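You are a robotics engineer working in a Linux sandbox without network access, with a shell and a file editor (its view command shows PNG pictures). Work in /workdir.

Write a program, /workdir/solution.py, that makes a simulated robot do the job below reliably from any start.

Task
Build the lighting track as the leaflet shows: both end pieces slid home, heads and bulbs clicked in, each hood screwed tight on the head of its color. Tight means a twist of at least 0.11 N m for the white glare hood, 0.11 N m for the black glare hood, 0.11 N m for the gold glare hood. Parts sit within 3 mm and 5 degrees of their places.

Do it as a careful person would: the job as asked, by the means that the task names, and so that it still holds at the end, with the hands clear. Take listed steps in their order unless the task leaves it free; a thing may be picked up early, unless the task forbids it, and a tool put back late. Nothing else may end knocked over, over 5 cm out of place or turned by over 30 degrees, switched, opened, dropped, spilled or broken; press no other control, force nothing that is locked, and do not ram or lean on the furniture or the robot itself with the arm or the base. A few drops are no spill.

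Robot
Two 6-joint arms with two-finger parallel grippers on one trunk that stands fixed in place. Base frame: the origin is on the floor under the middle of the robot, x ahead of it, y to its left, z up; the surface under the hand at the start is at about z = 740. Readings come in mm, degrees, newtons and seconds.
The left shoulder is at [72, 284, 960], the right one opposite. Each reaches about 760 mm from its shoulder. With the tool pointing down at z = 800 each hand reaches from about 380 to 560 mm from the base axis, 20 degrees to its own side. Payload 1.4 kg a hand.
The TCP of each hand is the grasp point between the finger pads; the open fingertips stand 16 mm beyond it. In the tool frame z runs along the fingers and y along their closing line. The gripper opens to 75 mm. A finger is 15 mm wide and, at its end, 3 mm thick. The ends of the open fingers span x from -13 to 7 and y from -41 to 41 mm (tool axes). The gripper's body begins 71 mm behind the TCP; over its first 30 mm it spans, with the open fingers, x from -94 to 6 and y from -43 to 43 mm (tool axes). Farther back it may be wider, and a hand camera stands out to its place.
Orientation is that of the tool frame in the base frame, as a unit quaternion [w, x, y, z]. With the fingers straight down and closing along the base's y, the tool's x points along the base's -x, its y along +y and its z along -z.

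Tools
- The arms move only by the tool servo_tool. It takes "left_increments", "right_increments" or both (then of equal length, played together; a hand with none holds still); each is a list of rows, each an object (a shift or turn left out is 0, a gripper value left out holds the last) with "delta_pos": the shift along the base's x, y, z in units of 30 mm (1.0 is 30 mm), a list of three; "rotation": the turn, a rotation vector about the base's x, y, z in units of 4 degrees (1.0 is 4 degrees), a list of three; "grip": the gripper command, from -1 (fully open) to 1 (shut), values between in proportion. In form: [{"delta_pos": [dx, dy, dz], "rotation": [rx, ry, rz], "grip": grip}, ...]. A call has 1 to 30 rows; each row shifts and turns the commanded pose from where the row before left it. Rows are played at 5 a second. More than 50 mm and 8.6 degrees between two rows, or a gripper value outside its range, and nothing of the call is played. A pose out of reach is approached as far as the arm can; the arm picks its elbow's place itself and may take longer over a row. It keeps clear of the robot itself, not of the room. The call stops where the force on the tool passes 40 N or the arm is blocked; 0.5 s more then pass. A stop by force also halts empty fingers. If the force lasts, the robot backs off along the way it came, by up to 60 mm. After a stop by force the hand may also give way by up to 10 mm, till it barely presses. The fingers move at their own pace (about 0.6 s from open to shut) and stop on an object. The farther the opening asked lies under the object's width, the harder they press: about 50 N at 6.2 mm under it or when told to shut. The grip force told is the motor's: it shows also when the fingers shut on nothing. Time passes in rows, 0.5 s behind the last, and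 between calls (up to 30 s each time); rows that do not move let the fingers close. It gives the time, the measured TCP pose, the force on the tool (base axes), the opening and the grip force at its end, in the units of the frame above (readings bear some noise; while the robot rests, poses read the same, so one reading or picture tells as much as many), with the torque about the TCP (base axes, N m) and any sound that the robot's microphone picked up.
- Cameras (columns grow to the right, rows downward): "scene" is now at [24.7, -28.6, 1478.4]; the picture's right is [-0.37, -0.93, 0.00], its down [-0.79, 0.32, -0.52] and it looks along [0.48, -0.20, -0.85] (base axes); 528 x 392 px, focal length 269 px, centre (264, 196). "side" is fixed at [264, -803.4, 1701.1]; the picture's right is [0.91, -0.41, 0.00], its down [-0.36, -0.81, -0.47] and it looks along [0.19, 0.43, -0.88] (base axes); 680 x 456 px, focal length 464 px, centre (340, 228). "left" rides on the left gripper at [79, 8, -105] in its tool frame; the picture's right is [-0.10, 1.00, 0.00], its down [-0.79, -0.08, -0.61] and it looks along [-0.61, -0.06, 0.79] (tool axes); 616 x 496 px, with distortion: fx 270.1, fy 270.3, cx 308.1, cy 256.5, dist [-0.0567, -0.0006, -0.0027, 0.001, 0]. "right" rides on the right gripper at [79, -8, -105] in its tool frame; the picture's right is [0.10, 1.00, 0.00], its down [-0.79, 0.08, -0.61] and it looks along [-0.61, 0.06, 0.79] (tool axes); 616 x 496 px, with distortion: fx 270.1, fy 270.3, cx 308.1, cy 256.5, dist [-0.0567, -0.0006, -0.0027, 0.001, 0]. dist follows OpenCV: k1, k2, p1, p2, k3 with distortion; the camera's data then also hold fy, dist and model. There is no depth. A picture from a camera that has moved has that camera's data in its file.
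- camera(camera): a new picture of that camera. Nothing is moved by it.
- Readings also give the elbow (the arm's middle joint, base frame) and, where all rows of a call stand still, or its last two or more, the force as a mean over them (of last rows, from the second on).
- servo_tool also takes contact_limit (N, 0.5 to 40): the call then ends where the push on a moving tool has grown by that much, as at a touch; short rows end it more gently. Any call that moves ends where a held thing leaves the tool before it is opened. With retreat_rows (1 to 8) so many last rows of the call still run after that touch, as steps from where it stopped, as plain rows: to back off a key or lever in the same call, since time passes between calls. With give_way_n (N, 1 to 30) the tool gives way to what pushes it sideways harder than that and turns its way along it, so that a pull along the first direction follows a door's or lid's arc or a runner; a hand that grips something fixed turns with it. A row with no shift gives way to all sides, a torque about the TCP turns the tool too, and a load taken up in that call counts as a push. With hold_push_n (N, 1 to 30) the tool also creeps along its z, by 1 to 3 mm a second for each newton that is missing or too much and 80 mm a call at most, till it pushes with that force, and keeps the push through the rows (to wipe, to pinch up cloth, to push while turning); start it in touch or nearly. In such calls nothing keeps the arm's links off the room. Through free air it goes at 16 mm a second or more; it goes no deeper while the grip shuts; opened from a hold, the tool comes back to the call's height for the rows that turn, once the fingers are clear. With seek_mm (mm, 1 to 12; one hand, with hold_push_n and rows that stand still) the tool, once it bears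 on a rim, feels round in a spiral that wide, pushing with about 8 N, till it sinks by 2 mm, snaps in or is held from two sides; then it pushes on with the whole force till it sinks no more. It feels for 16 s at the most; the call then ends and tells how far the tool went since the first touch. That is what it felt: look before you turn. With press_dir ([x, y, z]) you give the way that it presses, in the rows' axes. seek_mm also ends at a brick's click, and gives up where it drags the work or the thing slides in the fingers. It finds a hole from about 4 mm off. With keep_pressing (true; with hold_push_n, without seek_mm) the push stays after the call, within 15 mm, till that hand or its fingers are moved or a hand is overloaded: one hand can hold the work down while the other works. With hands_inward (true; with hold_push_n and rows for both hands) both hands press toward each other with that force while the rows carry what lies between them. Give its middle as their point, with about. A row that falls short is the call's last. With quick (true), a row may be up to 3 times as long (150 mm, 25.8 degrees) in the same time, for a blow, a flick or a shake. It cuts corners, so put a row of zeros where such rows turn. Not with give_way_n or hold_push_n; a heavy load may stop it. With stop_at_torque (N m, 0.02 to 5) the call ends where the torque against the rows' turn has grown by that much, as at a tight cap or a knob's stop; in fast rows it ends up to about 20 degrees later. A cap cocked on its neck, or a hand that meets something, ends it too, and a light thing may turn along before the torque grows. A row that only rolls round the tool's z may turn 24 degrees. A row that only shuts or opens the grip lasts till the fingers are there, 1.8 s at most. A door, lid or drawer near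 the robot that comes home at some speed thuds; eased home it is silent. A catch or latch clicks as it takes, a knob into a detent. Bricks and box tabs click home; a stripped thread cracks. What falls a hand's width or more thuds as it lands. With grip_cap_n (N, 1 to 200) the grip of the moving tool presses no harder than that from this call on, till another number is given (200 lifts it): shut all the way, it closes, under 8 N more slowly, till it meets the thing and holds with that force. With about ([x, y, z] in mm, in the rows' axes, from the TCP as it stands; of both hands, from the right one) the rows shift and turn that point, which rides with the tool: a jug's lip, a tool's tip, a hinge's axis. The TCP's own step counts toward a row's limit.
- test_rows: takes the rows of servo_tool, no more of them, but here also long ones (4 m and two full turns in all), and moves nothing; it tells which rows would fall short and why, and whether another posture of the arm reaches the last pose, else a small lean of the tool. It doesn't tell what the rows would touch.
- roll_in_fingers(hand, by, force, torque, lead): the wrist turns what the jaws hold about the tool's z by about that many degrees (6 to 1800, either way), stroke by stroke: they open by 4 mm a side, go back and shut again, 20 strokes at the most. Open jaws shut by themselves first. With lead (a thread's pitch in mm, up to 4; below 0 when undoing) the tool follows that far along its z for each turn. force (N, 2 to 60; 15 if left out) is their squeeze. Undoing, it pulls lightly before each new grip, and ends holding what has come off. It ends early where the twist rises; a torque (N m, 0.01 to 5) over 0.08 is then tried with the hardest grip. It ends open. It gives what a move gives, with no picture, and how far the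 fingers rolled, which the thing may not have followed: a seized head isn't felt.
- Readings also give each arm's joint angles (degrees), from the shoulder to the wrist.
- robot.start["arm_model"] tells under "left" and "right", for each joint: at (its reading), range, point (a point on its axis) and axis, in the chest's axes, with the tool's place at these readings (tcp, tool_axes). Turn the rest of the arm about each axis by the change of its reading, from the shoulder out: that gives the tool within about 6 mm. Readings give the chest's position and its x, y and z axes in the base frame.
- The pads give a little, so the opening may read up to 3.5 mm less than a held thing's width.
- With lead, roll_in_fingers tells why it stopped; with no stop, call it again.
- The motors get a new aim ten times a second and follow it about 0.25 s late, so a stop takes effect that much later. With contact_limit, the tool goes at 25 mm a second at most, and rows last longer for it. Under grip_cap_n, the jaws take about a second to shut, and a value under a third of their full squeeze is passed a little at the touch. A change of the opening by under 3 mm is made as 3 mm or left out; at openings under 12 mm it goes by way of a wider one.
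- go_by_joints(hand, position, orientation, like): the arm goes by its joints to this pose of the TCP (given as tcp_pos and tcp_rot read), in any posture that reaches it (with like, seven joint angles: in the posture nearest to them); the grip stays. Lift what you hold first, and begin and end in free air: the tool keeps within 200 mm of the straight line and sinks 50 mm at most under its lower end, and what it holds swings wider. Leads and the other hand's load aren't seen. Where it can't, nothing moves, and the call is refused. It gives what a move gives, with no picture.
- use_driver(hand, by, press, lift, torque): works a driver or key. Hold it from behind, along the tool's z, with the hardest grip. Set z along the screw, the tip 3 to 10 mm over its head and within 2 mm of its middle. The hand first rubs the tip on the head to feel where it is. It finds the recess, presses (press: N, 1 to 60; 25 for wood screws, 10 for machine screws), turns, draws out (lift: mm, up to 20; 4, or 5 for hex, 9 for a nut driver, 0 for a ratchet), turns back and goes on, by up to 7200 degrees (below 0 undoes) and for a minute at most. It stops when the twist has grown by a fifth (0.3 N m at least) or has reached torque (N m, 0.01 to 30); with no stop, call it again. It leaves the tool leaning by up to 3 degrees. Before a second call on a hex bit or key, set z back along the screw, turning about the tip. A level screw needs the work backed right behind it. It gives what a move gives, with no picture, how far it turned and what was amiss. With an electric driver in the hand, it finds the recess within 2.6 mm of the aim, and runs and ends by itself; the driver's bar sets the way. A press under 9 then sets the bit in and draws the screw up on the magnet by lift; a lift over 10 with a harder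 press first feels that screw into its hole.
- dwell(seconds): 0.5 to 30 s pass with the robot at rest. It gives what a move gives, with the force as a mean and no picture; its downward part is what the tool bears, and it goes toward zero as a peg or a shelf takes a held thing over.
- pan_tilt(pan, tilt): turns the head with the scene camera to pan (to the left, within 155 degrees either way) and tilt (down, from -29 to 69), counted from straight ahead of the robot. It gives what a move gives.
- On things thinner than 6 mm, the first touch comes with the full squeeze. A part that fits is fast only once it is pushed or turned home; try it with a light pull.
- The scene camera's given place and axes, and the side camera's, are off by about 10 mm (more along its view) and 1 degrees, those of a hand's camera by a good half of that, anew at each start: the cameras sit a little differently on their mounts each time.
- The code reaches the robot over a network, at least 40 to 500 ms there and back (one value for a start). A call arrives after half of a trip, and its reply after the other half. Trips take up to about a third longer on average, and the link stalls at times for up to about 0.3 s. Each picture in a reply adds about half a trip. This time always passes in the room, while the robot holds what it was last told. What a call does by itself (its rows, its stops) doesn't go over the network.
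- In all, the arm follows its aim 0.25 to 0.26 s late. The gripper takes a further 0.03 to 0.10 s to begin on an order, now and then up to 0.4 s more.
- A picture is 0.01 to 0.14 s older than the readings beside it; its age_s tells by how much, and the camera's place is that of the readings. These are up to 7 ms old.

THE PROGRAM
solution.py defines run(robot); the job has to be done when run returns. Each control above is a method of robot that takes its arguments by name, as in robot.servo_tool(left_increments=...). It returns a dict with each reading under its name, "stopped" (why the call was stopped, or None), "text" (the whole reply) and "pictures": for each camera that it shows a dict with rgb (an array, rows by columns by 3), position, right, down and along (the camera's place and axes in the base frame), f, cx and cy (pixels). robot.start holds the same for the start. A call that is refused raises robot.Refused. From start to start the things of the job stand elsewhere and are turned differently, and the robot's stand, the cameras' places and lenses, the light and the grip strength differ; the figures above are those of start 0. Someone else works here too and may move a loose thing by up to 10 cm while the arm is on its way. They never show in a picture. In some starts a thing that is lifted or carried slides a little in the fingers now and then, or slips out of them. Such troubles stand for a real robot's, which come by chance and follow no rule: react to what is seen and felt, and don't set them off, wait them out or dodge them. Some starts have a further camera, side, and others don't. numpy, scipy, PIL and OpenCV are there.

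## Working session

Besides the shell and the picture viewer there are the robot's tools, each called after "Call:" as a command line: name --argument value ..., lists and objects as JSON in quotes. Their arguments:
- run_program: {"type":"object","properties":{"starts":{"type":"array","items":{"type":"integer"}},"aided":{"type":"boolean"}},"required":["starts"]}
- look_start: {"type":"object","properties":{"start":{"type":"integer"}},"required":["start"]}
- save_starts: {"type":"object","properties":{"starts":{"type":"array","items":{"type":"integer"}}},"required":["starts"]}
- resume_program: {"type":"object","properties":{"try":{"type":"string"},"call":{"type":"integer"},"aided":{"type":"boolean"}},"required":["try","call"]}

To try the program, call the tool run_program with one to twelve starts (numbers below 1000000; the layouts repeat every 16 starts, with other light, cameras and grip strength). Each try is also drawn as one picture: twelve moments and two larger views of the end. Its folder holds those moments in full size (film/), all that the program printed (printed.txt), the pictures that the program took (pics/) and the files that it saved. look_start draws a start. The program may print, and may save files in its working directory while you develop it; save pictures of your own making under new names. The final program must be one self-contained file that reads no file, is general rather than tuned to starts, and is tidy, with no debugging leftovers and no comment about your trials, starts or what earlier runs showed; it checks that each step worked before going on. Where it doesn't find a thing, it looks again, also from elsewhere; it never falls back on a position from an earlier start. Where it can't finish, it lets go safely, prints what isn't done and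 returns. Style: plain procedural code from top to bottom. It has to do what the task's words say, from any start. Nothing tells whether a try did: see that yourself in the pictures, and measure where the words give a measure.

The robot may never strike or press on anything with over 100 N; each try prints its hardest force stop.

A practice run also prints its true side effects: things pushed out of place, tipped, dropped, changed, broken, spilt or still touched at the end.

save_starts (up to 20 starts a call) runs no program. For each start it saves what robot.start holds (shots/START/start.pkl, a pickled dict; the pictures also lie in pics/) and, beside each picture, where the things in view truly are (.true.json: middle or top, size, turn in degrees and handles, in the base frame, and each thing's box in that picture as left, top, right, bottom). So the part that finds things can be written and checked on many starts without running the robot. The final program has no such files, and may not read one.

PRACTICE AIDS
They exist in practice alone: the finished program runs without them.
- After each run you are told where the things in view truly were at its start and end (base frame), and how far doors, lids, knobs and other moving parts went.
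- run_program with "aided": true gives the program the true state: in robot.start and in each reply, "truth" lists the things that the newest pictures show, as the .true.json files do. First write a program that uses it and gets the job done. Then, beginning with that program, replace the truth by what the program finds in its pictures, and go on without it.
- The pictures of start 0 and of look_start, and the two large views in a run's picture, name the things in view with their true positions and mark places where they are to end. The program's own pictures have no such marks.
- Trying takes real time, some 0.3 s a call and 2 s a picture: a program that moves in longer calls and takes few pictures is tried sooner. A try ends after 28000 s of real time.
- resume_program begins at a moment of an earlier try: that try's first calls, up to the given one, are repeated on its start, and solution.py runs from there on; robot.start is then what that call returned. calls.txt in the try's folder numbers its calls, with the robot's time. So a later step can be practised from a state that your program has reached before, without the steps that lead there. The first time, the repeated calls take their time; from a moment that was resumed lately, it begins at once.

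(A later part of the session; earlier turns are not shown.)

```bash
cd /workdir; cat src/s08_planning.py src/s09_handling.py
```

```text
# ---------------------------------------------------------------- planning
# A grasp is a tool pose in a thing's frame. A stance is a tool pose in the work frame.

PAD = 9.5        # the middle of the fingers' contact lies this far beyond the TCP
HOVER = 55.0     # the tool comes in from this far off
REGRASP = 5.0    # the cost of setting a part down on its way
ENTRY = {'feed': 22.0, 'cap': 22.0, 'head': 20.0, 'bulb': 42.0, 'hood': 35.0}   # so far from home a part is lined up
RIM = {'feed': 14.0, 'cap': 14.0, 'head': 10.5, 'bulb': 15.0, 'hood': 26.7}     # so far from home it begins to enter
PUSH = {'feed': 16.0, 'cap': 16.0, 'head': 22.0, 'bulb': 16.0, 'hood': 6.0}     # the force that takes it home


def opening_for(width):
    return min(OPEN, width + 17)


def grasp_sites(kind):
    """Where a part can be pinched: a frame that closes along its y, the width, a cost, and whether it can be fitted so."""
    if kind == 'head':
        return ([(shift(0, 0, 20) @ rz(a), 58, 0, True) for a in range(0, 180, 30)]
                + [(shift(0, 0, z) @ rz(a), 58, 1, False) for a in range(15, 180, 15) for z in (13, 30)]
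                + [(shift(0, y, -24) @ rz(90), 62, 1.5, False) for y in (-8, 0, 8)]
                + [(shift(x, 0, -24), 32, 2, False) for x in (-15, 0, 15)]
                + [(shift(0, 0, -5) @ rz(a), 14, 4, False) for a in range(0, 180, 30)])
    if kind == 'bulb':
        return [(shift(0, 0, 18.5), 50, 0, True)]
    if kind == 'hood':
        return [(shift(0, 0, 6), 58, 0, True), (shift(0, 0, 16), 58, 1, False)]
    middle = -9 if kind == 'feed' else 9
    sites = [(shift(middle, 0, 0) @ rz(a), 36, 0, True) for a in (0, 180)]
    sites += [(shift(middle, 0, z) @ rz(a + skew), 36, 2 + abs(skew) / 6, False) for a in (0, 180) for z in (0, 6) for skew in (-24, -12, 0, 12, 24)]
    if kind == 'feed':
        return sites + [(shift(-8, 0, 9) @ rz(a), 56, 6, False) for a in (90, 270)]
    return sites + [(rz(a + skew), 38, 2 + abs(skew) / 6, False) for a in (90, 270) for skew in (-12, 0, 12)]


def grasps(thing):
    """The ways to hold a part, and the turns that leave the part alike."""
    shape, kind = thing['model'], thing['kind']
    if 'grasps' not in shape:
        rows, itself = [], [dict(model=shape, T=np.eye(4))]
        for site, width, cost, final in grasp_sites(kind):
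            tools = site @ ry(np.arange(-175, 181, 10 if kind == 'head' else 5)) @ DOWN @ shift(0, 0, -PAD)
            closed = hand_points('left', width + (1 if kind == 'head' else 14))
            rows += [(T, width, cost, final) for T in tools[room(tools, closed, itself, -1e3) > 0]]
        shape['grasps'] = dict(zip(('poses', 'widths', 'costs', 'final'), map(np.array, zip(*rows))))
        shape['grasps']['alike'] = alike_turns(kind)
    return shape['grasps']


def hover(tools):
    return offset(HOVER * unit(UP - tools[..., :3, 2])) @ tools


def stance_costs(hand, tools, width, obstacles, way=(), need=1.5):
    """How awkward each stance is, with the hover over it and the given shifts from it; inf where it can't be taken."""
    lean = angle_between(tools[:, :3, 2], np.negative(UP))
    costs = np.where(lean < 71 - 2 * need, (lean / 45) ** 2, np.inf)
    stages = [lambda T: T, hover] + [lambda T, step=step: offset(step) @ T for step in way]
    margin, spare = np.full(len(tools), 14.0), np.full(len(tools), 10.0)
    for stage in stages:
        i = np.nonzero((margin > 3) & (costs < np.inf))[0]
        margin[i] = np.minimum(margin[i], joint_margin(joints_for(hand, stage(tools[i]))))
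    for stage in stages + [lambda T: (T + hover(T)) / 2]:
        i = np.nonzero((margin > 3) & (spare > need) & (costs < np.inf))[0]
        spare[i] = np.minimum(spare[i], room(stage(tools[i]), hand_points(hand, opening_for(width)), obstacles))
    return np.where((margin > 3) & (spare > need), costs + ((14 - margin) / 6) ** 2 + ((10 - spare) / 5) ** 2, np.inf)


def grasp_costs(hand, thing, poses, obstacles, among=True, way=()):
    """Stance costs for the part at each pose, by pose, turn that leaves it alike, and grasp."""
    table = grasps(thing)
    costs = np.full((len(poses), len(table['alike']), len(table['poses'])), np.inf)
    for width in set(table['widths']):
        some = (table['widths'] == width) & among
        tools = poses[:, None, None] @ table['alike'][:, None] @ table['poses'][some]
        costs[:, :, some] = stance_costs(hand, tools.reshape(-1, 4, 4), width, obstacles, way).reshape(tools.shape[:3])
    return costs


def home_of(thing):
    """The pose in which the part belongs."""
    return thing['base']['T'] @ thing['seat']


def forward(thing):
    """The direction in which a part goes home."""
    return home_of(thing)[:3, :3] @ {'feed': (1, 0, 0), 'cap': (-1, 0, 0)}.get(thing['kind'], (0, 0, -1))


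def way_in(thing):
    """Shifts from the part's home: to where it is lined up, and to over that."""
    entry = -ENTRY[thing['kind']] * forward(thing)
    return [entry + [0, 0, z] for z in ((5, 40) if thing['kind'] in END_PIECES else (0, 18))]


def nearest_home(thing):
    """Of the poses in which the part belongs, the one that is turned most like the part."""
    homes = home_of(thing) @ alike_turns(thing['kind'], 1)
    return homes[length(between(homes, thing['T'])[:, 3:]).argmin()]


def entered(thing):
    """Whether the part is already on the last, guided stretch of its way home."""
    miss, back = between(nearest_home(thing), thing['T']), -forward(thing)
    short, slack = miss[:3] @ back, 3 if thing['turned'] else 1
    return -4 * slack < short < RIM[thing['kind']] - 2 and length(miss[:3] - short * back) < 3.5 * slack and length(miss[3:]) < 7 * slack


def fitting_costs(hand, thing, tools):
    """How ill each stance suits pushing the part home: the wrist may give way, or a head hide its own tongue from the camera."""
    q = joints_for(hand, tools)
    lag = joint_torques(hand, q, PUSH[thing['kind']] * forward(thing)) / STIFFNESS
    costs = (np.maximum(abs(lag).max(-1) - 13, 0) / 3.5) ** 2 + (np.maximum(-joint_margin(q + lag), 0) / 4) ** 2
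    sight = place(home_of(thing)) - place(tools @ camera_mount(hand, ARM[hand]['errors']))
    return costs + (thing['kind'] == 'head') * np.clip((50 - angle_between(sight, forward(thing))) / 5, 0, 5)


def home_costs(hand, thing, obstacles):
    """The cost of fitting the part with each grasp, by turn that leaves it alike and grasp."""
    table, home = grasps(thing), home_of(thing)
    costs = grasp_costs(hand, thing, home[None], obstacles, table['final'], way_in(thing))[0]
    possible = costs < np.inf
    if possible.any():
        costs[possible] += fitting_costs(hand, thing, (home @ table['alike'][:, None] @ table['poses'])[possible])
    if thing['kind'] in END_PIECES:
        costs[:, room(home @ table['poses'], hand_points(hand, 31), [THINGS['track']]) < 1.5] = np.inf
    return with_strokes(costs) if thing['kind'] == 'hood' else costs


def with_strokes(costs):
    """The costs of stances round a hood, allowing for the room that the hand needs to turn it."""
    onward = np.array([np.roll(costs, k, 0) for k in range(9)])
    return onward[:4].max(0) + 0.4 * np.cumsum(onward == np.inf, 0).astype(bool).sum(0)


def free_places(thing, rests):
    """Poses on open stretches of the table in which the part could be set down."""
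    cells = table_cells()
    cells = cells[(table_margin(cells) > 70) & (cells[:, 0] > 235)]
    spare = np.min([gap(t['model'], apply(inverse(t['T']), cells)) - 35 * (t['kind'] in ('track', 'leaflet'))
                    for t in known_things(thing)], 0)
    reach = np.sort([length((cells - shoulder(hand))[:, :2]) for hand in HANDS], 0)
    worth = np.minimum(spare, 110) - 0.3 * abs(reach[0] - 370) - 0.1 * np.minimum(reach[1], 600)
    spots = []
    for i in np.argsort(-worth):
        if spare[i] > thing['model']['radius'] + 15 and reach[0, i] < 560 and all(length(cells[i] - s) > 85 for s in spots):
            spots.append(cells[i])
    turns = np.concatenate([rz(np.arange(0, 360, 360 if thing['kind'] in ROUND and abs(rest[2, 2]) > 0.99 else 30)) @ rest for rest in rests])
    return (offset(np.array(spots[:18]).reshape(-1, 3) * [1, 1, 0])[:, None] @ resting(thing, turns)).reshape(-1, 4, 4)


def plan(thing, ignored=(), aside=False):
    """The first leg of the part's way home, or with aside to any free place: hand, grasp, pose to set it down in.

    The last is None where the leg ends at the part's home. Gives None if there is no way.
    """
    table = grasps(thing)
    obstacles = {hand: obstacles_for(hand, thing, *ignored) for hand in HANDS}
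    taking = np.array([grasp_costs(h, thing, thing['T'][None], obstacles[h])[0] for h in HANDS]) + table['costs'] + thing['shunned']
    fitting = np.array([home_costs(h, thing, obstacles[h]).min(0) for h in HANDS]) + (np.inf if aside else 0)
    if taking.min() == np.inf or (fitting.min() == np.inf and not aside):
        return None
    to_go, setting = fitting, None
    for rests, enough in ((1, REGRASP + 2), (STEADY_RESTS[thing['kind']], 1e3)):
        if (taking.min(1) + to_go).min() < enough:
            break
        places = free_places(thing, RESTS[thing['kind']][:rests])
        if not len(places):
            break
        first = np.minimum(taking.min(1), 1e6)
        among = (first <= np.sort(first.ravel())[:12].max()) & (first < 1e6) | (table['final'] | (rests > 1)) & (not aside)
        there = np.array([grasp_costs(h, thing, places, obstacles[h], some).min(1) for h, some in zip(HANDS, among)]) + table['costs']
        for _ in range(4):
            onward = np.zeros(len(places)) if aside else (there + to_go[:, None]).min((0, 2))
            setting = there + onward[:, None] + REGRASP
            to_go = np.minimum(fitting, setting.min(1))
    total = taking + to_go[:, None]
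    if total.min() == np.inf:
        return None
    h, k, g = np.unravel_index(total.argmin(), total.shape)
    rest = None if fitting[h, g] <= to_go[h, g] else places[setting[h, :, g].argmin()]
    return dict(hand=HANDS[h], grasp=table['alike'][k] @ table['poses'][g], width=table['widths'][g], rest=rest, index=(h, k, g), cost=total.min())


def in_the_way(thing):
    """A loose part that lies where this one has to go in."""
    track = np.array([offset(step * f) @ home_of(thing) for step in way_in(thing) for f in (0, 0.5, 1)])
    return next((t for t in loose_parts(thing) if room(track, skin(thing['model']), [t], 0).min() < 5), None)


def loose_parts(*left_out):
    return [t for t in known_things(*left_out) if t['kind'] in ENTRY and not t['fitted']]


def neighbours(thing, *poses):
    """The loose parts that lie nearest to the given poses of a part."""
    return sorted(loose_parts(thing), key=lambda t: min(length(place(t['T']) - place(T)) for T in poses))[:4]


def next_leg(thing):
    """The part to move next, so that this one gets home, and its leg."""
    blocker = in_the_way(thing)
    leg = None if blocker else plan(thing)
    if leg:
        return thing, leg
    near = neighbours(thing, thing['T'], home_of(thing))
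    suspects = [blocker] if blocker else [t for t in near if plan(thing, [t])] or (near if plan(thing, near) else [])
    for suspect in sorted(suspects, key=lambda t: t['cleared']):
        for part in [suspect] + [t for t in neighbours(suspect, suspect['T'])[:2] if t is not thing]:
            leg = plan(part, aside=True)
            if leg and (part is suspect or plan(suspect, [part], aside=True)):
                part['cleared'] += 1
                return part, leg
    raise Setback(f'no way to take the {thing["name"]} to its place')


# ---------------------------------------------------------------- handling

def lose(thing):
    thing.update(last=place(thing['T']), T=None, fitted=False)


def close_fit(view, thing, T, stiffness, others, reach=14):
    """Fits one thing to a close view, from about the pose T."""
    maps = loose_evidence(view, others)
    starts = [T, match(view, maps, thing['model'], T[None], reach, detail=70)[0][0]]
    fit = max((fit_edges(view, thing['model'], start, T, stiffness, others, (7, 5, 4, 3, 2)) for start in starts), key=lambda f: f['support'])
    total, telling, _ = agreement(view, maps, thing['model'], fit['T'])
    fit['purity'] = total / max(telling, 50)
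    return fit


def inspect(hand, thing):
    """Looks at a lying part from close by and corrects its pose."""
    view = look(hand)
    flat = np.allclose(levelled(thing, shift(0, 0, 1) @ thing['T']), thing['T'], atol=0.2)
    fit = close_fit(view, thing, thing['T'], spring(4, 4, 0.5, 0.1, 0.1, 5) if flat else spring(4, 4, 2, 3, 3, 4), known_things(thing))
    if fit['support'] < (0.4 if fit['purity'] > 0.4 or entered(thing) else 0.6):
        lose(thing)
        raise Setback(f'the {thing["name"]} is not where it was')
    return fit['T']


def squared(hand, hold):
    """The hold nearest to the given one that the pads allow."""
    kind, middle = ARM[hand]['load']['kind'], ARM[hand]['pinch']
    yaw = np.degrees(np.arctan2(-hold[1, 0], hold[1, 1]))
    flat_sided = kind in END_PIECES or kind == 'head' and middle[2] < -14
    pinch = offset(middle) @ rz(90 * round(yaw / 90) if flat_sided else yaw)
    frame = hold @ pinch
    return offset(place(frame) * [1, 0, 1]) @ ry(np.degrees(np.arctan2(frame[0, 2], frame[2, 2]))) @ inverse(pinch)


def measure_hold(hand, view):
    """Measures how the part sits between the fingers, where it may have slid, pivoted or spun. Gives the fit's support."""
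    arm = ARM[hand]
    thing, tool, hold = arm['load'], view['tool'], squared(hand, arm['hold'])
    across, up = tool[:3, 1], (tool @ hold)[:3, 2]
    axes = np.kron(np.eye(2), np.c_[np.cross(across, up), across, up])
    stiffness = axes @ spring(3, 0.5, 3, 0.4, 5, 0.4) @ axes.T
    fingers, bare = dict(model=gripper_model(view['width']), T=tool), {**view, 'clear': view['inside']}

    def best_fits(holds, reaches):
        starts = [tool @ squared(hand, start) for start in holds]
        fits = [fit_edges(bare, thing['model'], T, T, stiffness, [fingers], reaches) for T in starts]
        changes = between(tool @ hold, np.array([fit['T'] for fit in fits]))
        marks = [fit['closeness'] for fit in fits] - 0.003 * length(changes[:, :3]) - 0.003 * length(changes[:, 3:])
        return [fits[i] for i in np.argsort(-marks)[:3]]

    x, z, pivot = grid((0, -5, 5), (0, -4, 4, 9), (0, -8, 8, -16, 16, -25, 25))
    rough = best_fits(shift(x, 0, PAD + z) @ ry(pivot) @ shift(0, 0, -PAD) @ hold, (8, 5, 3))
    spins = rz(np.arange(-12, 13, 3) if thing['kind'] == 'head' else [0])
    fit = best_fits(np.concatenate([inverse(tool) @ fit['T'] @ spins for fit in rough]), (4, 3, 2.5, 2, 2))[0]
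    if thing['kind'] in END_PIECES:   # they are too small to show a slight pivot
        kept = fit_edges(bare, thing['model'], tool @ hold, tool @ hold, spring(3, 3, 3, 0.1, 0.1, 0.1), [fingers])
        fit = kept if kept['closeness'] > fit['closeness'] - 0.08 else fit
    thing['T'], arm['hold'] = fit['T'], inverse(tool) @ fit['T']
    return fit['support']


def take_hold(thing, leg):
    """Closes the fingers on a part, looking at it twice on the way."""
    hand = leg['hand']
    set_grip(hand, opening_for(leg['width']))
    travel(hand, joints_for(hand, hover(thing['T'] @ leg['grasp'])))
    thing['T'] = inspect(hand, thing)
    tool = thing['T'] @ leg['grasp']
    move_straight(hand, nudged(tool, 0.45 * between(tool, hover(tool))), 10)
    thing['T'] = inspect(hand, thing)
    tool = thing['T'] @ leg['grasp']
    move_straight(hand, tool, 8)
    settle(hand, tool, 1.5)
    hold = inverse(tool_of(hand)) @ thing['T']
    set_grip(hand, 0)
    if not -7 < width_of(hand) - leg['width'] < 4:
        set_grip(hand, opening_for(leg['width']))
        back_off(hand)
        raise Setback(f'the fingers missed the {thing["name"]}')
    ARM[hand].update(load=thing, pinch=apply(leg['grasp'], [0, 0, PAD]), span=width_of(hand))
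    ARM[hand]['hold'] = squared(hand, hold)


def back_off(hand):
    """Draws the hand straight away from the work, as far as the arm allows."""
    tool = tool_of(hand)
    for share in (1, 0.6, 0.3):
        for step in (place(hover(tool)) - place(tool), -HOVER * tool[:3, 2], [0, 0, HOVER]):
            T = offset(share * np.array(step)) @ tool
            if joint_margin(joints_for(hand, T)) > 1.5:
                return move_straight(hand, T, 10)


def check_hold(hand):
    """Looks at the held part to see how it sits in the fingers. Gives the view."""
    view = look(hand)
    support = measure_hold(hand, view)
    note('hold', support)
    if support < 0.4:
        raise Setback(f'the {ARM[hand]["load"]["name"]} sits badly in the fingers')
    return view


def local_shift(view, thing):
    """How far off a part's place appears in a close view, going by what carries it; as a pose to put before its home."""
    origin = place(home_of(thing))
    carriers = [t for t in known_things(thing) if t['kind'] == 'track' or t['fitted'] and length((place(t['T']) - origin)[:2]) < 15]
    seen = [visible_edges(view, t['model'], t['T'], known_things(t)) for t in carriers]
    points, normals = (np.vstack([edges[key] for edges in seen]) for key in ('X', 'normal'))
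    near, stiffness, fits = length(points - origin) < 170, spring(2.5, 2.5, 2, 0.3, 0.3, 0.3), []
    for step in np.stack(grid(*[(0, -2.5, 2.5)] * 3, 0, 0, 0), -1):
        for reach in (5, 3, 2, 2):
            X = apply(nudged(offset(origin), step), points[near] - origin)
            pixels, depth = project(view, X)
            H, b, hits = edge_equations(view, dict(X=X, pixels=pixels, depth=depth, normal=normals[near]), reach, origin)
            step = step + np.linalg.solve(H + stiffness, b - stiffness @ step)
        fits.append((hits[2] - 0.3 * step[:3] @ step[:3], step))
    return nudged(offset(origin), max(fits, key=lambda fit: fit[0])[1]) @ offset(-origin)


def aim(hand, home):
    """Looks at the held part and its place together. Gives the tool's pose that puts the part home."""
    return local_shift(check_hold(hand), ARM[hand]['load']) @ home @ inverse(ARM[hand]['hold'])


def line_up(hand, thing):
    """Brings the held part before its place. Gives its home pose and the tool's pose that puts it there."""
    way, homes = way_in(thing), home_of(thing) @ grasps(thing)['alike']
    tools = homes @ inverse(ARM[hand]['hold'])
    costs = stance_costs(hand, tools, width_of(hand), obstacles_for(hand, thing), way, need=-1) + fitting_costs(hand, thing, tools)
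    costs = with_strokes(costs) if thing['kind'] == 'hood' else costs
    if costs.min() == np.inf:
        raise Setback(f'the {thing["name"]} cannot be fitted as it is held')
    home = homes[costs.argmin()]
    travel(hand, joints_for(hand, offset(way[1]) @ home @ inverse(ARM[hand]['hold'])))
    tool = aim(hand, home)
    for _ in range(4):
        move_straight(hand, offset(way[0]) @ tool, 8)
        settle(hand, offset(way[0]) @ tool)
        tool = aim(hand, home)
        miss = between(offset(way[0]) @ tool, tool_of(hand))
        if length(miss[:3]) < 2 and length(miss[3:]) < 1.5:
            break
    return home, tool


def let_go(hand):
    """Opens the fingers and backs the hand off."""
    arm = ARM[hand]
    if arm['load']:
        arm['load']['T'] = tool_of(hand) @ arm['hold']
    arm.update(load=None, hold=None)
    set_grip(hand, opening_for(width_of(hand)))
    back_off(hand)


def put_down(hand, planned=None):
    """Sets the held part down in the planned pose or, failing that, on any free place."""
    thing = ARM[hand]['load']
    rests = free_places(thing, RESTS[thing['kind']][:STEADY_RESTS[thing['kind']]])
    rests = (np.concatenate([rests] if planned is None else [planned[None], rests])[:, None] @ grasps(thing)['alike']).reshape(-1, 4, 4)
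    tools = rests @ inverse(ARM[hand]['hold'])
    costs = stance_costs(hand, tools, width_of(hand), obstacles_for(hand, thing), need=-1) + length(place(tools) - place(tool_of(hand))) / 300
    if planned is not None:
        costs += 10 * (length(place(rests) - place(planned)) > 1) + angle_between(rests[:, :3, 2], planned[:3, 2]) / 20
    if costs.min() == np.inf:
        raise Setback(f'there is no place for the {thing["name"]}')
    rest = rests[costs.argmin()]
    travel(hand, joints_for(hand, hover(rest @ inverse(ARM[hand]['hold']))))
    measure_hold(hand, look(hand))
    tool = rest @ inverse(ARM[hand]['hold'])
    move_straight(hand, shift(0, 0, 6) @ tool, 12)
    move_straight(hand, tool, 3)
    let_go(hand)
    thing.update(T=levelled(thing, thing['T']), shunned=0.0)
    thing['T'] = levelled(thing, inspect(hand, thing))
```

```bash
cd /workdir; cat src/s10_fitting.py src/s11_job.py; cat dev/devlog.py dev/full.py dev/build.sh
```

```text
# ---------------------------------------------------------------- fitting
# Here tool is always the pose of the tool that puts the held part home.

NO_FORCE = np.zeros(3)
ON_BOARD = np.array([0, 0, -5.0])   # keeps an end piece down while it slides
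TAPS = [(0, 0, 0), (0, 0, 0), (1.2, 0, 0), (-1.2, 0, 0), (0, 1.3, 0), (0, -1.3, 0), (0, 0, 4), (0, 0, -4)]   # along, across, turned
TIGHT = 0.27     # the twist (N m) that a hood is given: the 0.11 asked for, and a margin for the reading
THREAD = 1100.0  # a hood goes on by about this angle


def way_left(hand, tool):
    """Where the tool stands, counted from the given pose."""
    return between(tool, loaded_tool(hand))[:3]


def relax(hand):
    """Stops bearing on the work, so that the hand does not spring when it opens."""
    bear(hand, loaded_tool(hand), NO_FORCE)


def sliding_stance(thing, tool, short, aside=0.0):
    """The tool's pose with an end piece on the board, so far short of home; its nose dips to clear the track's lip."""
    ahead = forward(thing)
    across = np.cross(UP, ahead)
    mouth = apply(THINGS['track']['T'], [0, -np.sign(ahead[1]) * TRACK_HALF, BOARD_TOP])
    return offset(aside * across - short * ahead - UP) @ turned_about(mouth, across * min(3, 0.3 * short)) @ tool


def slide(hand, thing, tool, forces, least, aside=0.0):
    """Pushes an end piece along the board with each of the forces. Gives how far short of home it is then."""
    ahead = forward(thing)
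    for force in forces:
        short = max(-way_left(hand, tool) @ ahead - 6, least)
        bear(hand, sliding_stance(thing, tool, short, aside), ON_BOARD + force * ahead)
        note('slide', force, between(tool, loaded_tool(hand)))
    return -way_left(hand, tool) @ ahead


def enter_track(hand, thing, home, tool):
    """Sets an end piece on the board and slides its tongue into the track. Gives the tool's pose, aimed anew if need be."""
    for aside in (0, 1.5, -1.5):
        bear(hand, sliding_stance(thing, tool, 21, aside), ON_BOARD)
        if slide(hand, thing, tool, (3, 4, 5, 7), 6, aside) < RIM[thing['kind']] - 3:
            return tool
        bear(hand, sliding_stance(thing, tool, 24), NO_FORCE)
        move_straight(hand, offset(way_in(thing)[0]) @ tool, 5)
        tool = aim(hand, home)
    raise Setback(f'the {thing["name"]} does not enter the track')


def hang_at(hand, T):
    """Lowers the tool to T from just above, over and over, until it comes out right. Gives the pose then aimed at."""
    aimed = shift(0, 0, -1.5) @ T
    for attempt in range(6):
        bear(hand, shift(0, 0, 7) @ aimed, NO_FORCE)
        bear(hand, aimed, NO_FORCE)
        miss = between(T, tool_of(hand))
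        note('hang', miss)
        if attempt == 5 or length(miss[:2]) < 0.5 + 0.1 * attempt and abs(miss[2]) < 1.2 and length(miss[3:]) < 1:
            return aimed
        aimed = nudged(aimed, -0.65 * np.clip(miss, -2.5, 2.5))


def enter_from_above(hand, thing, home, tool):
    """Sets the part down lightly at one spot after another until it sinks in. Gives the tool's pose, aimed anew if need be."""
    rim = RIM[thing['kind']]
    for x, y, yaw in TAPS:
        aimed = hang_at(hand, home @ shift(x, y, rim + 1.5) @ rz(yaw) @ inverse(home) @ tool)
        bear(hand, shift(0, 0, -3.5) @ aimed, NO_FORCE)
        bear(hand, shift(0, 0, -5) @ aimed, [0, 0, -5])
        note('tap', way_left(hand, tool))
        if way_left(hand, tool)[2] < rim - 3:
            return tool
        bear(hand, shift(0, 0, 8) @ aimed, NO_FORCE)
        tool = aim(hand, home)
    raise Setback(f'the {thing["name"]} does not go in')


def press_down(hand, tool, most):
    """Presses the held part down, harder as long as it resists, up to the most force. Tells whether it clicked."""
    trim, force, height = np.zeros(6), 3, way_left(hand, tool)[2]
    while force <= most and 'snap' not in ARM[hand]['heard']:
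        bear(hand, shift(0, 0, max(height - 3, -1)) @ nudged(tool, trim), [0, 0, -force])
        miss = between(tool, loaded_tool(hand))
        note('press', force, miss, ARM[hand]['heard'])
        if length(miss[:2]) > 6 or miss[2] < -6:
            break
        force += 0 if height - miss[2] > 2 else 3
        trim, height = np.clip(trim - 0.5 * miss * [1, 1, 0, 1, 1, 1], -4, 4), miss[2]
    return 'snap' in ARM[hand]['heard']


def holds_fast(hand):
    """Tries the held part with a light pull."""
    relax(hand)
    start = tool_of(hand)
    bear(hand, shift(0, 0, 4) @ start, [0, 0, 3])
    return way_left(hand, start)[2] < 2.5


def stroke_range(hand, thing, stance):
    """The angles about a hood's axis between which the hand can turn it."""
    angles = np.arange(-150, 151, 5.0)
    tools = stance(angles)
    blocked = angles[(joint_margin(joints_for(hand, tools)) < 6) | (room(tools, hand_points(hand, OPEN), obstacles_for(hand, thing)) < 4)]
    low, high = max([*blocked[blocked < 0], -155]) + 5, min([*blocked[blocked > 0], 155]) - 5
    if high - low < 25:
        raise Setback(f'there is no room to turn the {thing["name"]}')
    low = max(low, min(-75, high - 150))
    return low, min(high, low + 150)


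def screw(hand, thing, tool):
    """Turns a hood on stroke by stroke, in small steps toward the end. Tells whether it got tight."""
    arm = ARM[hand]
    axis = place(tool @ arm['hold'])
    sweep = length((place(arm_frames(hand, joints_of(hand))[3]) - axis)[:2])
    pace = np.clip(np.degrees(8 / sweep), 2, 7)

    def stance(angle):
        return shift(0, 0, 2.5) @ turned_about(axis, np.multiply.outer(angle, UP)) @ tool

    def arc(start, end):
        return stance(np.linspace(start, end, int(abs(end - start) / pace) + 2))

    low, high = stroke_range(hand, thing, stance)
    thing['T'] = tool_of(hand) @ arm['hold']
    arm.update(load=None, hold=None)
    angle, twists, most = 0.0, [0.1, 0.1], thing['turned'] + THREAD + 400
    while thing['turned'] < most:
        if angle <= low:
            relax(hand)
            set_grip(hand, OPEN)
            play(hand, joints_for(hand, arc(angle, high)[1:]))
            settle(hand, stance(high), 1.5)
            set_grip(hand, 0)
            angle = high
        if not 52 < width_of(hand) < 62 or 'pop' in arm['heard']:
            raise Setback(f'the {thing["name"]} is not between the fingers')
        idle = np.median(twists[:25])
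        step = 2.5 if max(twists[-2:]) > idle + 0.1 else 8 if thing['turned'] > THREAD - 120 else 40
        end = max(angle - step, low)
        twists.append(bear_along(hand, arc(angle, end), [0, 0, -4])[hand + '_ft_torque'][2])
        thing['turned'], angle = thing['turned'] + angle - end, end
        note('twist', thing['turned'], twists[-1], between(stance(angle), tool_of(hand)))
        if twists[-1] > idle + TIGHT:
            bear(hand, shift(0, 0, -2.5) @ stance(angle + 2.5), [0, 0, -10])
            return True
    return False


def fit(hand, thing):
    """Takes the held part home, lets go and looks whether it sits as it should."""
    kind, resumed = thing['kind'], entered(thing)
    if resumed:
        home = nearest_home(thing)
        tool = aim(hand, home)
    else:
        back_off(hand)
        check_hold(hand)
        home, tool = line_up(hand, thing)
        thing['turned'] = 0.0
    ARM[hand]['heard'] = ''
    if not resumed:
        mark(thing, 'lined', hand=hand, home=home, tool=tool)
        tool = (enter_track if kind in END_PIECES else enter_from_above)(hand, thing, home, tool)
    if kind in END_PIECES:
        fast = slide(hand, thing, tool, (10, 14, 18, 22, 10, 3), 0) < 7
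    elif kind == 'hood':
        press_down(hand, tool, 21 if thing['turned'] else 6)
        if way_left(hand, tool)[2] > 10:
            raise Setback(f'the {thing["name"]} does not come down to its thread')
        if not resumed and angle_between(tool[:3, 2], np.negative(UP)) > 22:
            return take_anew(hand, thing)
        fast = screw(hand, thing, tool)
    else:
        fast = press_down(hand, tool, 30) or holds_fast(hand)
        if not fast and not resumed:
            raise Setback(f'the {thing["name"]} does not click in')
    if kind not in END_PIECES:
        relax(hand)
    let_go(hand)
    if not (sits_home(look(hand), thing) and fast):
        raise Setback(f'the {thing["name"]} is not fast in its place')
    thing.update(T=home_of(thing), fitted=True)


def take_anew(hand, thing):
    """Leaves a hood standing on its thread, so that it can be taken again with the hand more upright."""
    relax(hand)
    let_go(hand)
    thing.update(T=shift(0, 0, 4.5) @ home_of(thing), shunned=0.0)


def sits_home(view, thing, least=0.4):
    """Corrects the pose of a part at its place from a close view. Tells whether it is home."""
    home, seen, back = nearest_home(thing), local_shift(view, thing), -forward(thing)
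    starts = [seen @ offset(short * back) @ home for short in np.arange(0, RIM[thing['kind']], 3)]
    fits = [fit_edges(view, thing['model'], T, T, spring(3, 3, 3, 3, 3, 3), known_things(thing), (5, 4, 3, 2, 2)) for T in starts]
    best = max(fits, key=lambda fit: fit['support'] - 0.004 * length(between(starts[0], fit['T'])[:3]))
    miss = between(starts[0], best['T'])
    note('seat', best['support'], best['count'], miss)
    if best['support'] < least:
        lose(thing)
        return False
    thing['T'] = inverse(seen) @ best['T']
    return miss[:3] @ back < 1.8 and length(miss[:3]) < 3 and length(miss[3:]) < 4.5


# ---------------------------------------------------------------- the job

STEPS = (['power feed', 'end cap'] + [f'{colour} head' for colour in COLOURS]
         + ['bulb 1', 'bulb 2', 'bulb 3'] + [f'{colour} hood' for colour in COLOURS])


def survey(robot):
    """Calibrates both arms and finds every thing on the table."""
    begin(robot)
    views = [view for hand in HANDS for view in calibrate(hand)]
    find_leaflet(views)
    search(views)
    bulbs = [t for t in THINGS.values() if t['kind'] == 'bulb' and t['T'] is not None]
    for bulb, T in zip(bulbs, sorted((t['T'] for t in bulbs), key=lambda T: -T[1, 3])):
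        bulb['T'] = T


def shun(thing, leg):
    """Makes grasps like the one that has just failed less welcome."""
    table = grasps(thing)
    alike = length(between(leg['grasp'], table['alike'][:, None] @ table['poses'])[..., 3:]) < 25
    thing['shunned'] = thing['shunned'] + 3 * alike * (np.array(HANDS) == leg['hand'])[:, None, None]


def free_hands():
    """Gets the hands empty and away from the work, after a step that went wrong."""
    for hand in HANDS:
        thing = ARM[hand]['load']
        if thing:
            thing['T'] = tool_of(hand) @ ARM[hand]['hold']
        if thing and not (entered(thing) and (thing['turned'] or thing['kind'] in END_PIECES)):
            relax(hand)
            back_off(hand)
            measure_hold(hand, look(hand))
            put_down(hand)
        elif thing or arm_room(hand, joints_of(hand)[None])[0, 0] < 15:
            relax(hand)
            let_go(hand)


def find_again(thing):
    """Looks for a part that has got lost: first at its place, if it was near that, and then all over the table."""
    if 'last' in thing and length((thing['last'] - place(home_of(thing)))[:2]) < 40:
        for view in look_further(place(home_of(thing))[None], np.ones(1), 0):
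            thing['T'] = home_of(thing)
            sits_home(view, thing, 0.6)
    if thing['T'] is None:
        search([])
    if thing['T'] is None:
        raise Setback(f'the {thing["name"]} is not to be seen')


def advance(thing):
    """Does the next thing that brings the part nearer to being fitted."""
    free_hands()
    if thing['T'] is None:
        find_again(thing)
    part, leg = next_leg(thing)
    note('leg', part['name'], leg['hand'], leg['cost'], leg['rest'] is not None, angle_between((part['T'] @ leg['grasp'])[:3, 2], [0, 0, -1]))
    try:
        take_hold(part, leg)
        if leg['rest'] is None:
            fit(leg['hand'], part)
        else:
            back_off(leg['hand'])
            check_hold(leg['hand'])
            put_down(leg['hand'], leg['rest'])
    except Setback:
        shun(part, leg)
        raise


def install(thing):
    for _ in range(12):
        try:
            advance(thing)
        except Setback as setback:
            print(f'Trying again: {setback}.')
        if thing['fitted']:
            return
    raise Setback(f'the {thing["name"]} could not be fitted')


def clear_hands():
    for step in [free_hands] + [lambda hand=hand: park(hand) for hand in HANDS]:
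        try:
            step()
        except Setback as setback:
            print(f'While clearing the hands: {setback}.')


def run(robot):
    try:
        survey(robot)
        for name in STEPS:
            install(THINGS[name])
    except Setback as setback:
        print(f'Giving up: {setback}.')
    clear_hands()
    undone = [name for name in STEPS if not THINGS[name]['fitted']]
    print('Not done: ' + ', '.join(undone) + '.' if undone else 'The lighting track is built.')


# ---- development logging
import pickle, time, os
LOG = []; VIEWS = []; BASE_CALLS = [0]; NOTES = []
_command = command
def command(name, **arguments):
    reply = _command(name, **arguments)
    LOG.append((name, arguments, {k: v for k, v in reply.items() if k != 'pictures'}))
    return reply
_look = look
def look(hand):
    v = _look(hand)
    v['call'] = BASE_CALLS[0] + len(LOG); v['poses'] = {n: (t['T'], t['fitted']) for n, t in THINGS.items()}
    v['load'] = ARM[hand]['load'] and ARM[hand]['load']['name']; v['hold'] = ARM[hand]['hold']; v['pinch'] = ARM[hand].get('pinch'); v['truth'] = ROBOT['reading'].get('truth')
    VIEWS.append(slim(v)); return v
def slim(view):
    v = {k: v for k, v in view.items() if k not in ('smooth', 'tones', 'zone', 'rgb', 'inside', 'clear')}
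    v['png'] = cv2.imencode('.png', view['rgb'])[1]; return v
def fat(v):
    if 'rgb' not in v:
        v['rgb'] = cv2.imdecode(v['png'], 1); v['inside'] = SCENE['lens', v['camera']]['inside']; mask_gripper(v)
    return v
def state():
    things = {n: {k: v for k, v in t.items() if k not in ('model', 'base')} for n, t in THINGS.items()}
    arms = {h: {**a, 'load': a.get('load') and a['load']['name']} for h, a in ARM.items()}
    return dict(things=things, arms=arms, SCENE=SCENE, TC=TABLE_COLOUR, call=BASE_CALLS[0] + len(LOG))
def checkpoint(name, **extra):
    pickle.dump({**state(), 'extra': extra}, open(f'ck_{name}.pkl', 'wb')); note('ck', name, ROBOT['reading']['time'])
def restore(robot, path):
    S = pickle.load(open(path, 'rb')) if isinstance(path, str) else path
    if robot: ROBOT.update(robot=robot, reading=robot.start)
    THINGS.clear(); add_things()
    for n, t in S['things'].items(): THINGS[n].update({k: v for k, v in t.items() if k != 'seat'})
    for h, a in S['arms'].items(): ARM[h].update({'heard': '', **a}); ARM[h]['load'] = a['load'] and THINGS[a['load']]
    SCENE.update(S['SCENE']); TABLE_COLOUR.update(S['TC']); BASE_CALLS[0] = S['call']
    return S.get('extra')
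def save_log():
    pickle.dump(dict(log=LOG, views=VIEWS, state=state(), notes=NOTES), open('log.pkl', 'wb'))
def brief(reply, hand):
    t = reply['text']; lines = [l for l in t.split('\n') if not l.startswith(('left_', 'right_', 'chest', 'head pan', 'time', 'left joints', 'right joints'))]
    return f"w={reply[hand + '_width']} F={np.round(reply[hand + '_contact_force']).astype(int)} {reply['stopped'] or ''} " + ' '.join(lines)[:330]
np.set_printoptions(precision=1, suppress=True, linewidth=170)
def look_at(hand, point, direction, dist):
    n = 30000; d = unit(unit(direction) + RANDOM.normal(0, .25, (n, 3))); r = dist * RANDOM.uniform(.9, 1.8, n); eye = point + d * r[:, None]
    z = unit(-d + RANDOM.normal(0, .35, (n, 3))); x = unit(np.cross(z, RANDOM.normal(0, 1, (n, 3))))
    cams = pose(np.stack([x, np.cross(z, x), z], -1), eye); tools = cams @ inverse(camera_mount(hand, ARM[hand]['errors']))
    q = joints_for(hand, tools); loc = apply(inverse(cams), point)
    ok = np.nonzero((joint_margin(q) > 4) & (abs(loc[:, 0] / loc[:, 2]) < .7) & (loc[:, 1] / loc[:, 2] > -.7) & (loc[:, 1] / loc[:, 2] < -.05) & (loc[:, 2] > 0))[0]
    ok = ok[arm_room(hand, q[ok])[:, 0] > 15]
    i = ok[np.argmin(angle_between(d[ok], direction) / 15 + r[ok] / dist * 2)]
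    travel(hand, q[i]); return look(hand)
def note(*a):
    NOTES.append((BASE_CALLS[0] + len(LOG), *a))
    if VERBOSE[0]: print(' ', *[np.round(x, 1) if isinstance(x, (float, np.ndarray)) else x for x in a])
VERBOSE = [False]
def mark(thing, what, **extra):
    checkpoint(thing['name'].replace(' ', '') + '_' + what, **extra)

_print = print
def print(*a, **k):
    if a and isinstance(a[0], str) and a[0].startswith(('Trying', 'Giving', 'While')):
        note('setback', a[0]); _print(f'[{BASE_CALLS[0] + len(LOG)}]', a[0].replace('Trying again: ', ''))
    else: _print(*a, **k)
_run = run
def run(robot):
    t0 = time.time()
    try:
        _run(robot)
    finally:
        save_log(); print(f'real {time.time() - t0:.0f} s, cpu {time.process_time():.0f} s, {len(VIEWS)} views')
_survey = survey
def survey(robot):
    _survey(robot); command('dwell', seconds=0.5); checkpoint('survey')
_install = install
def install(thing):
    _install(thing); checkpoint(thing['name'].replace(' ', '') + '_done')
#!/bin/bash
# build.sh [extra files]
cd /workdir; cat src/s[0-9]*.py > solution.py; for f in "$@"; do cat dev/$f >> solution.py; done; python -m py_compile solution.py && wc -l solution.py
```

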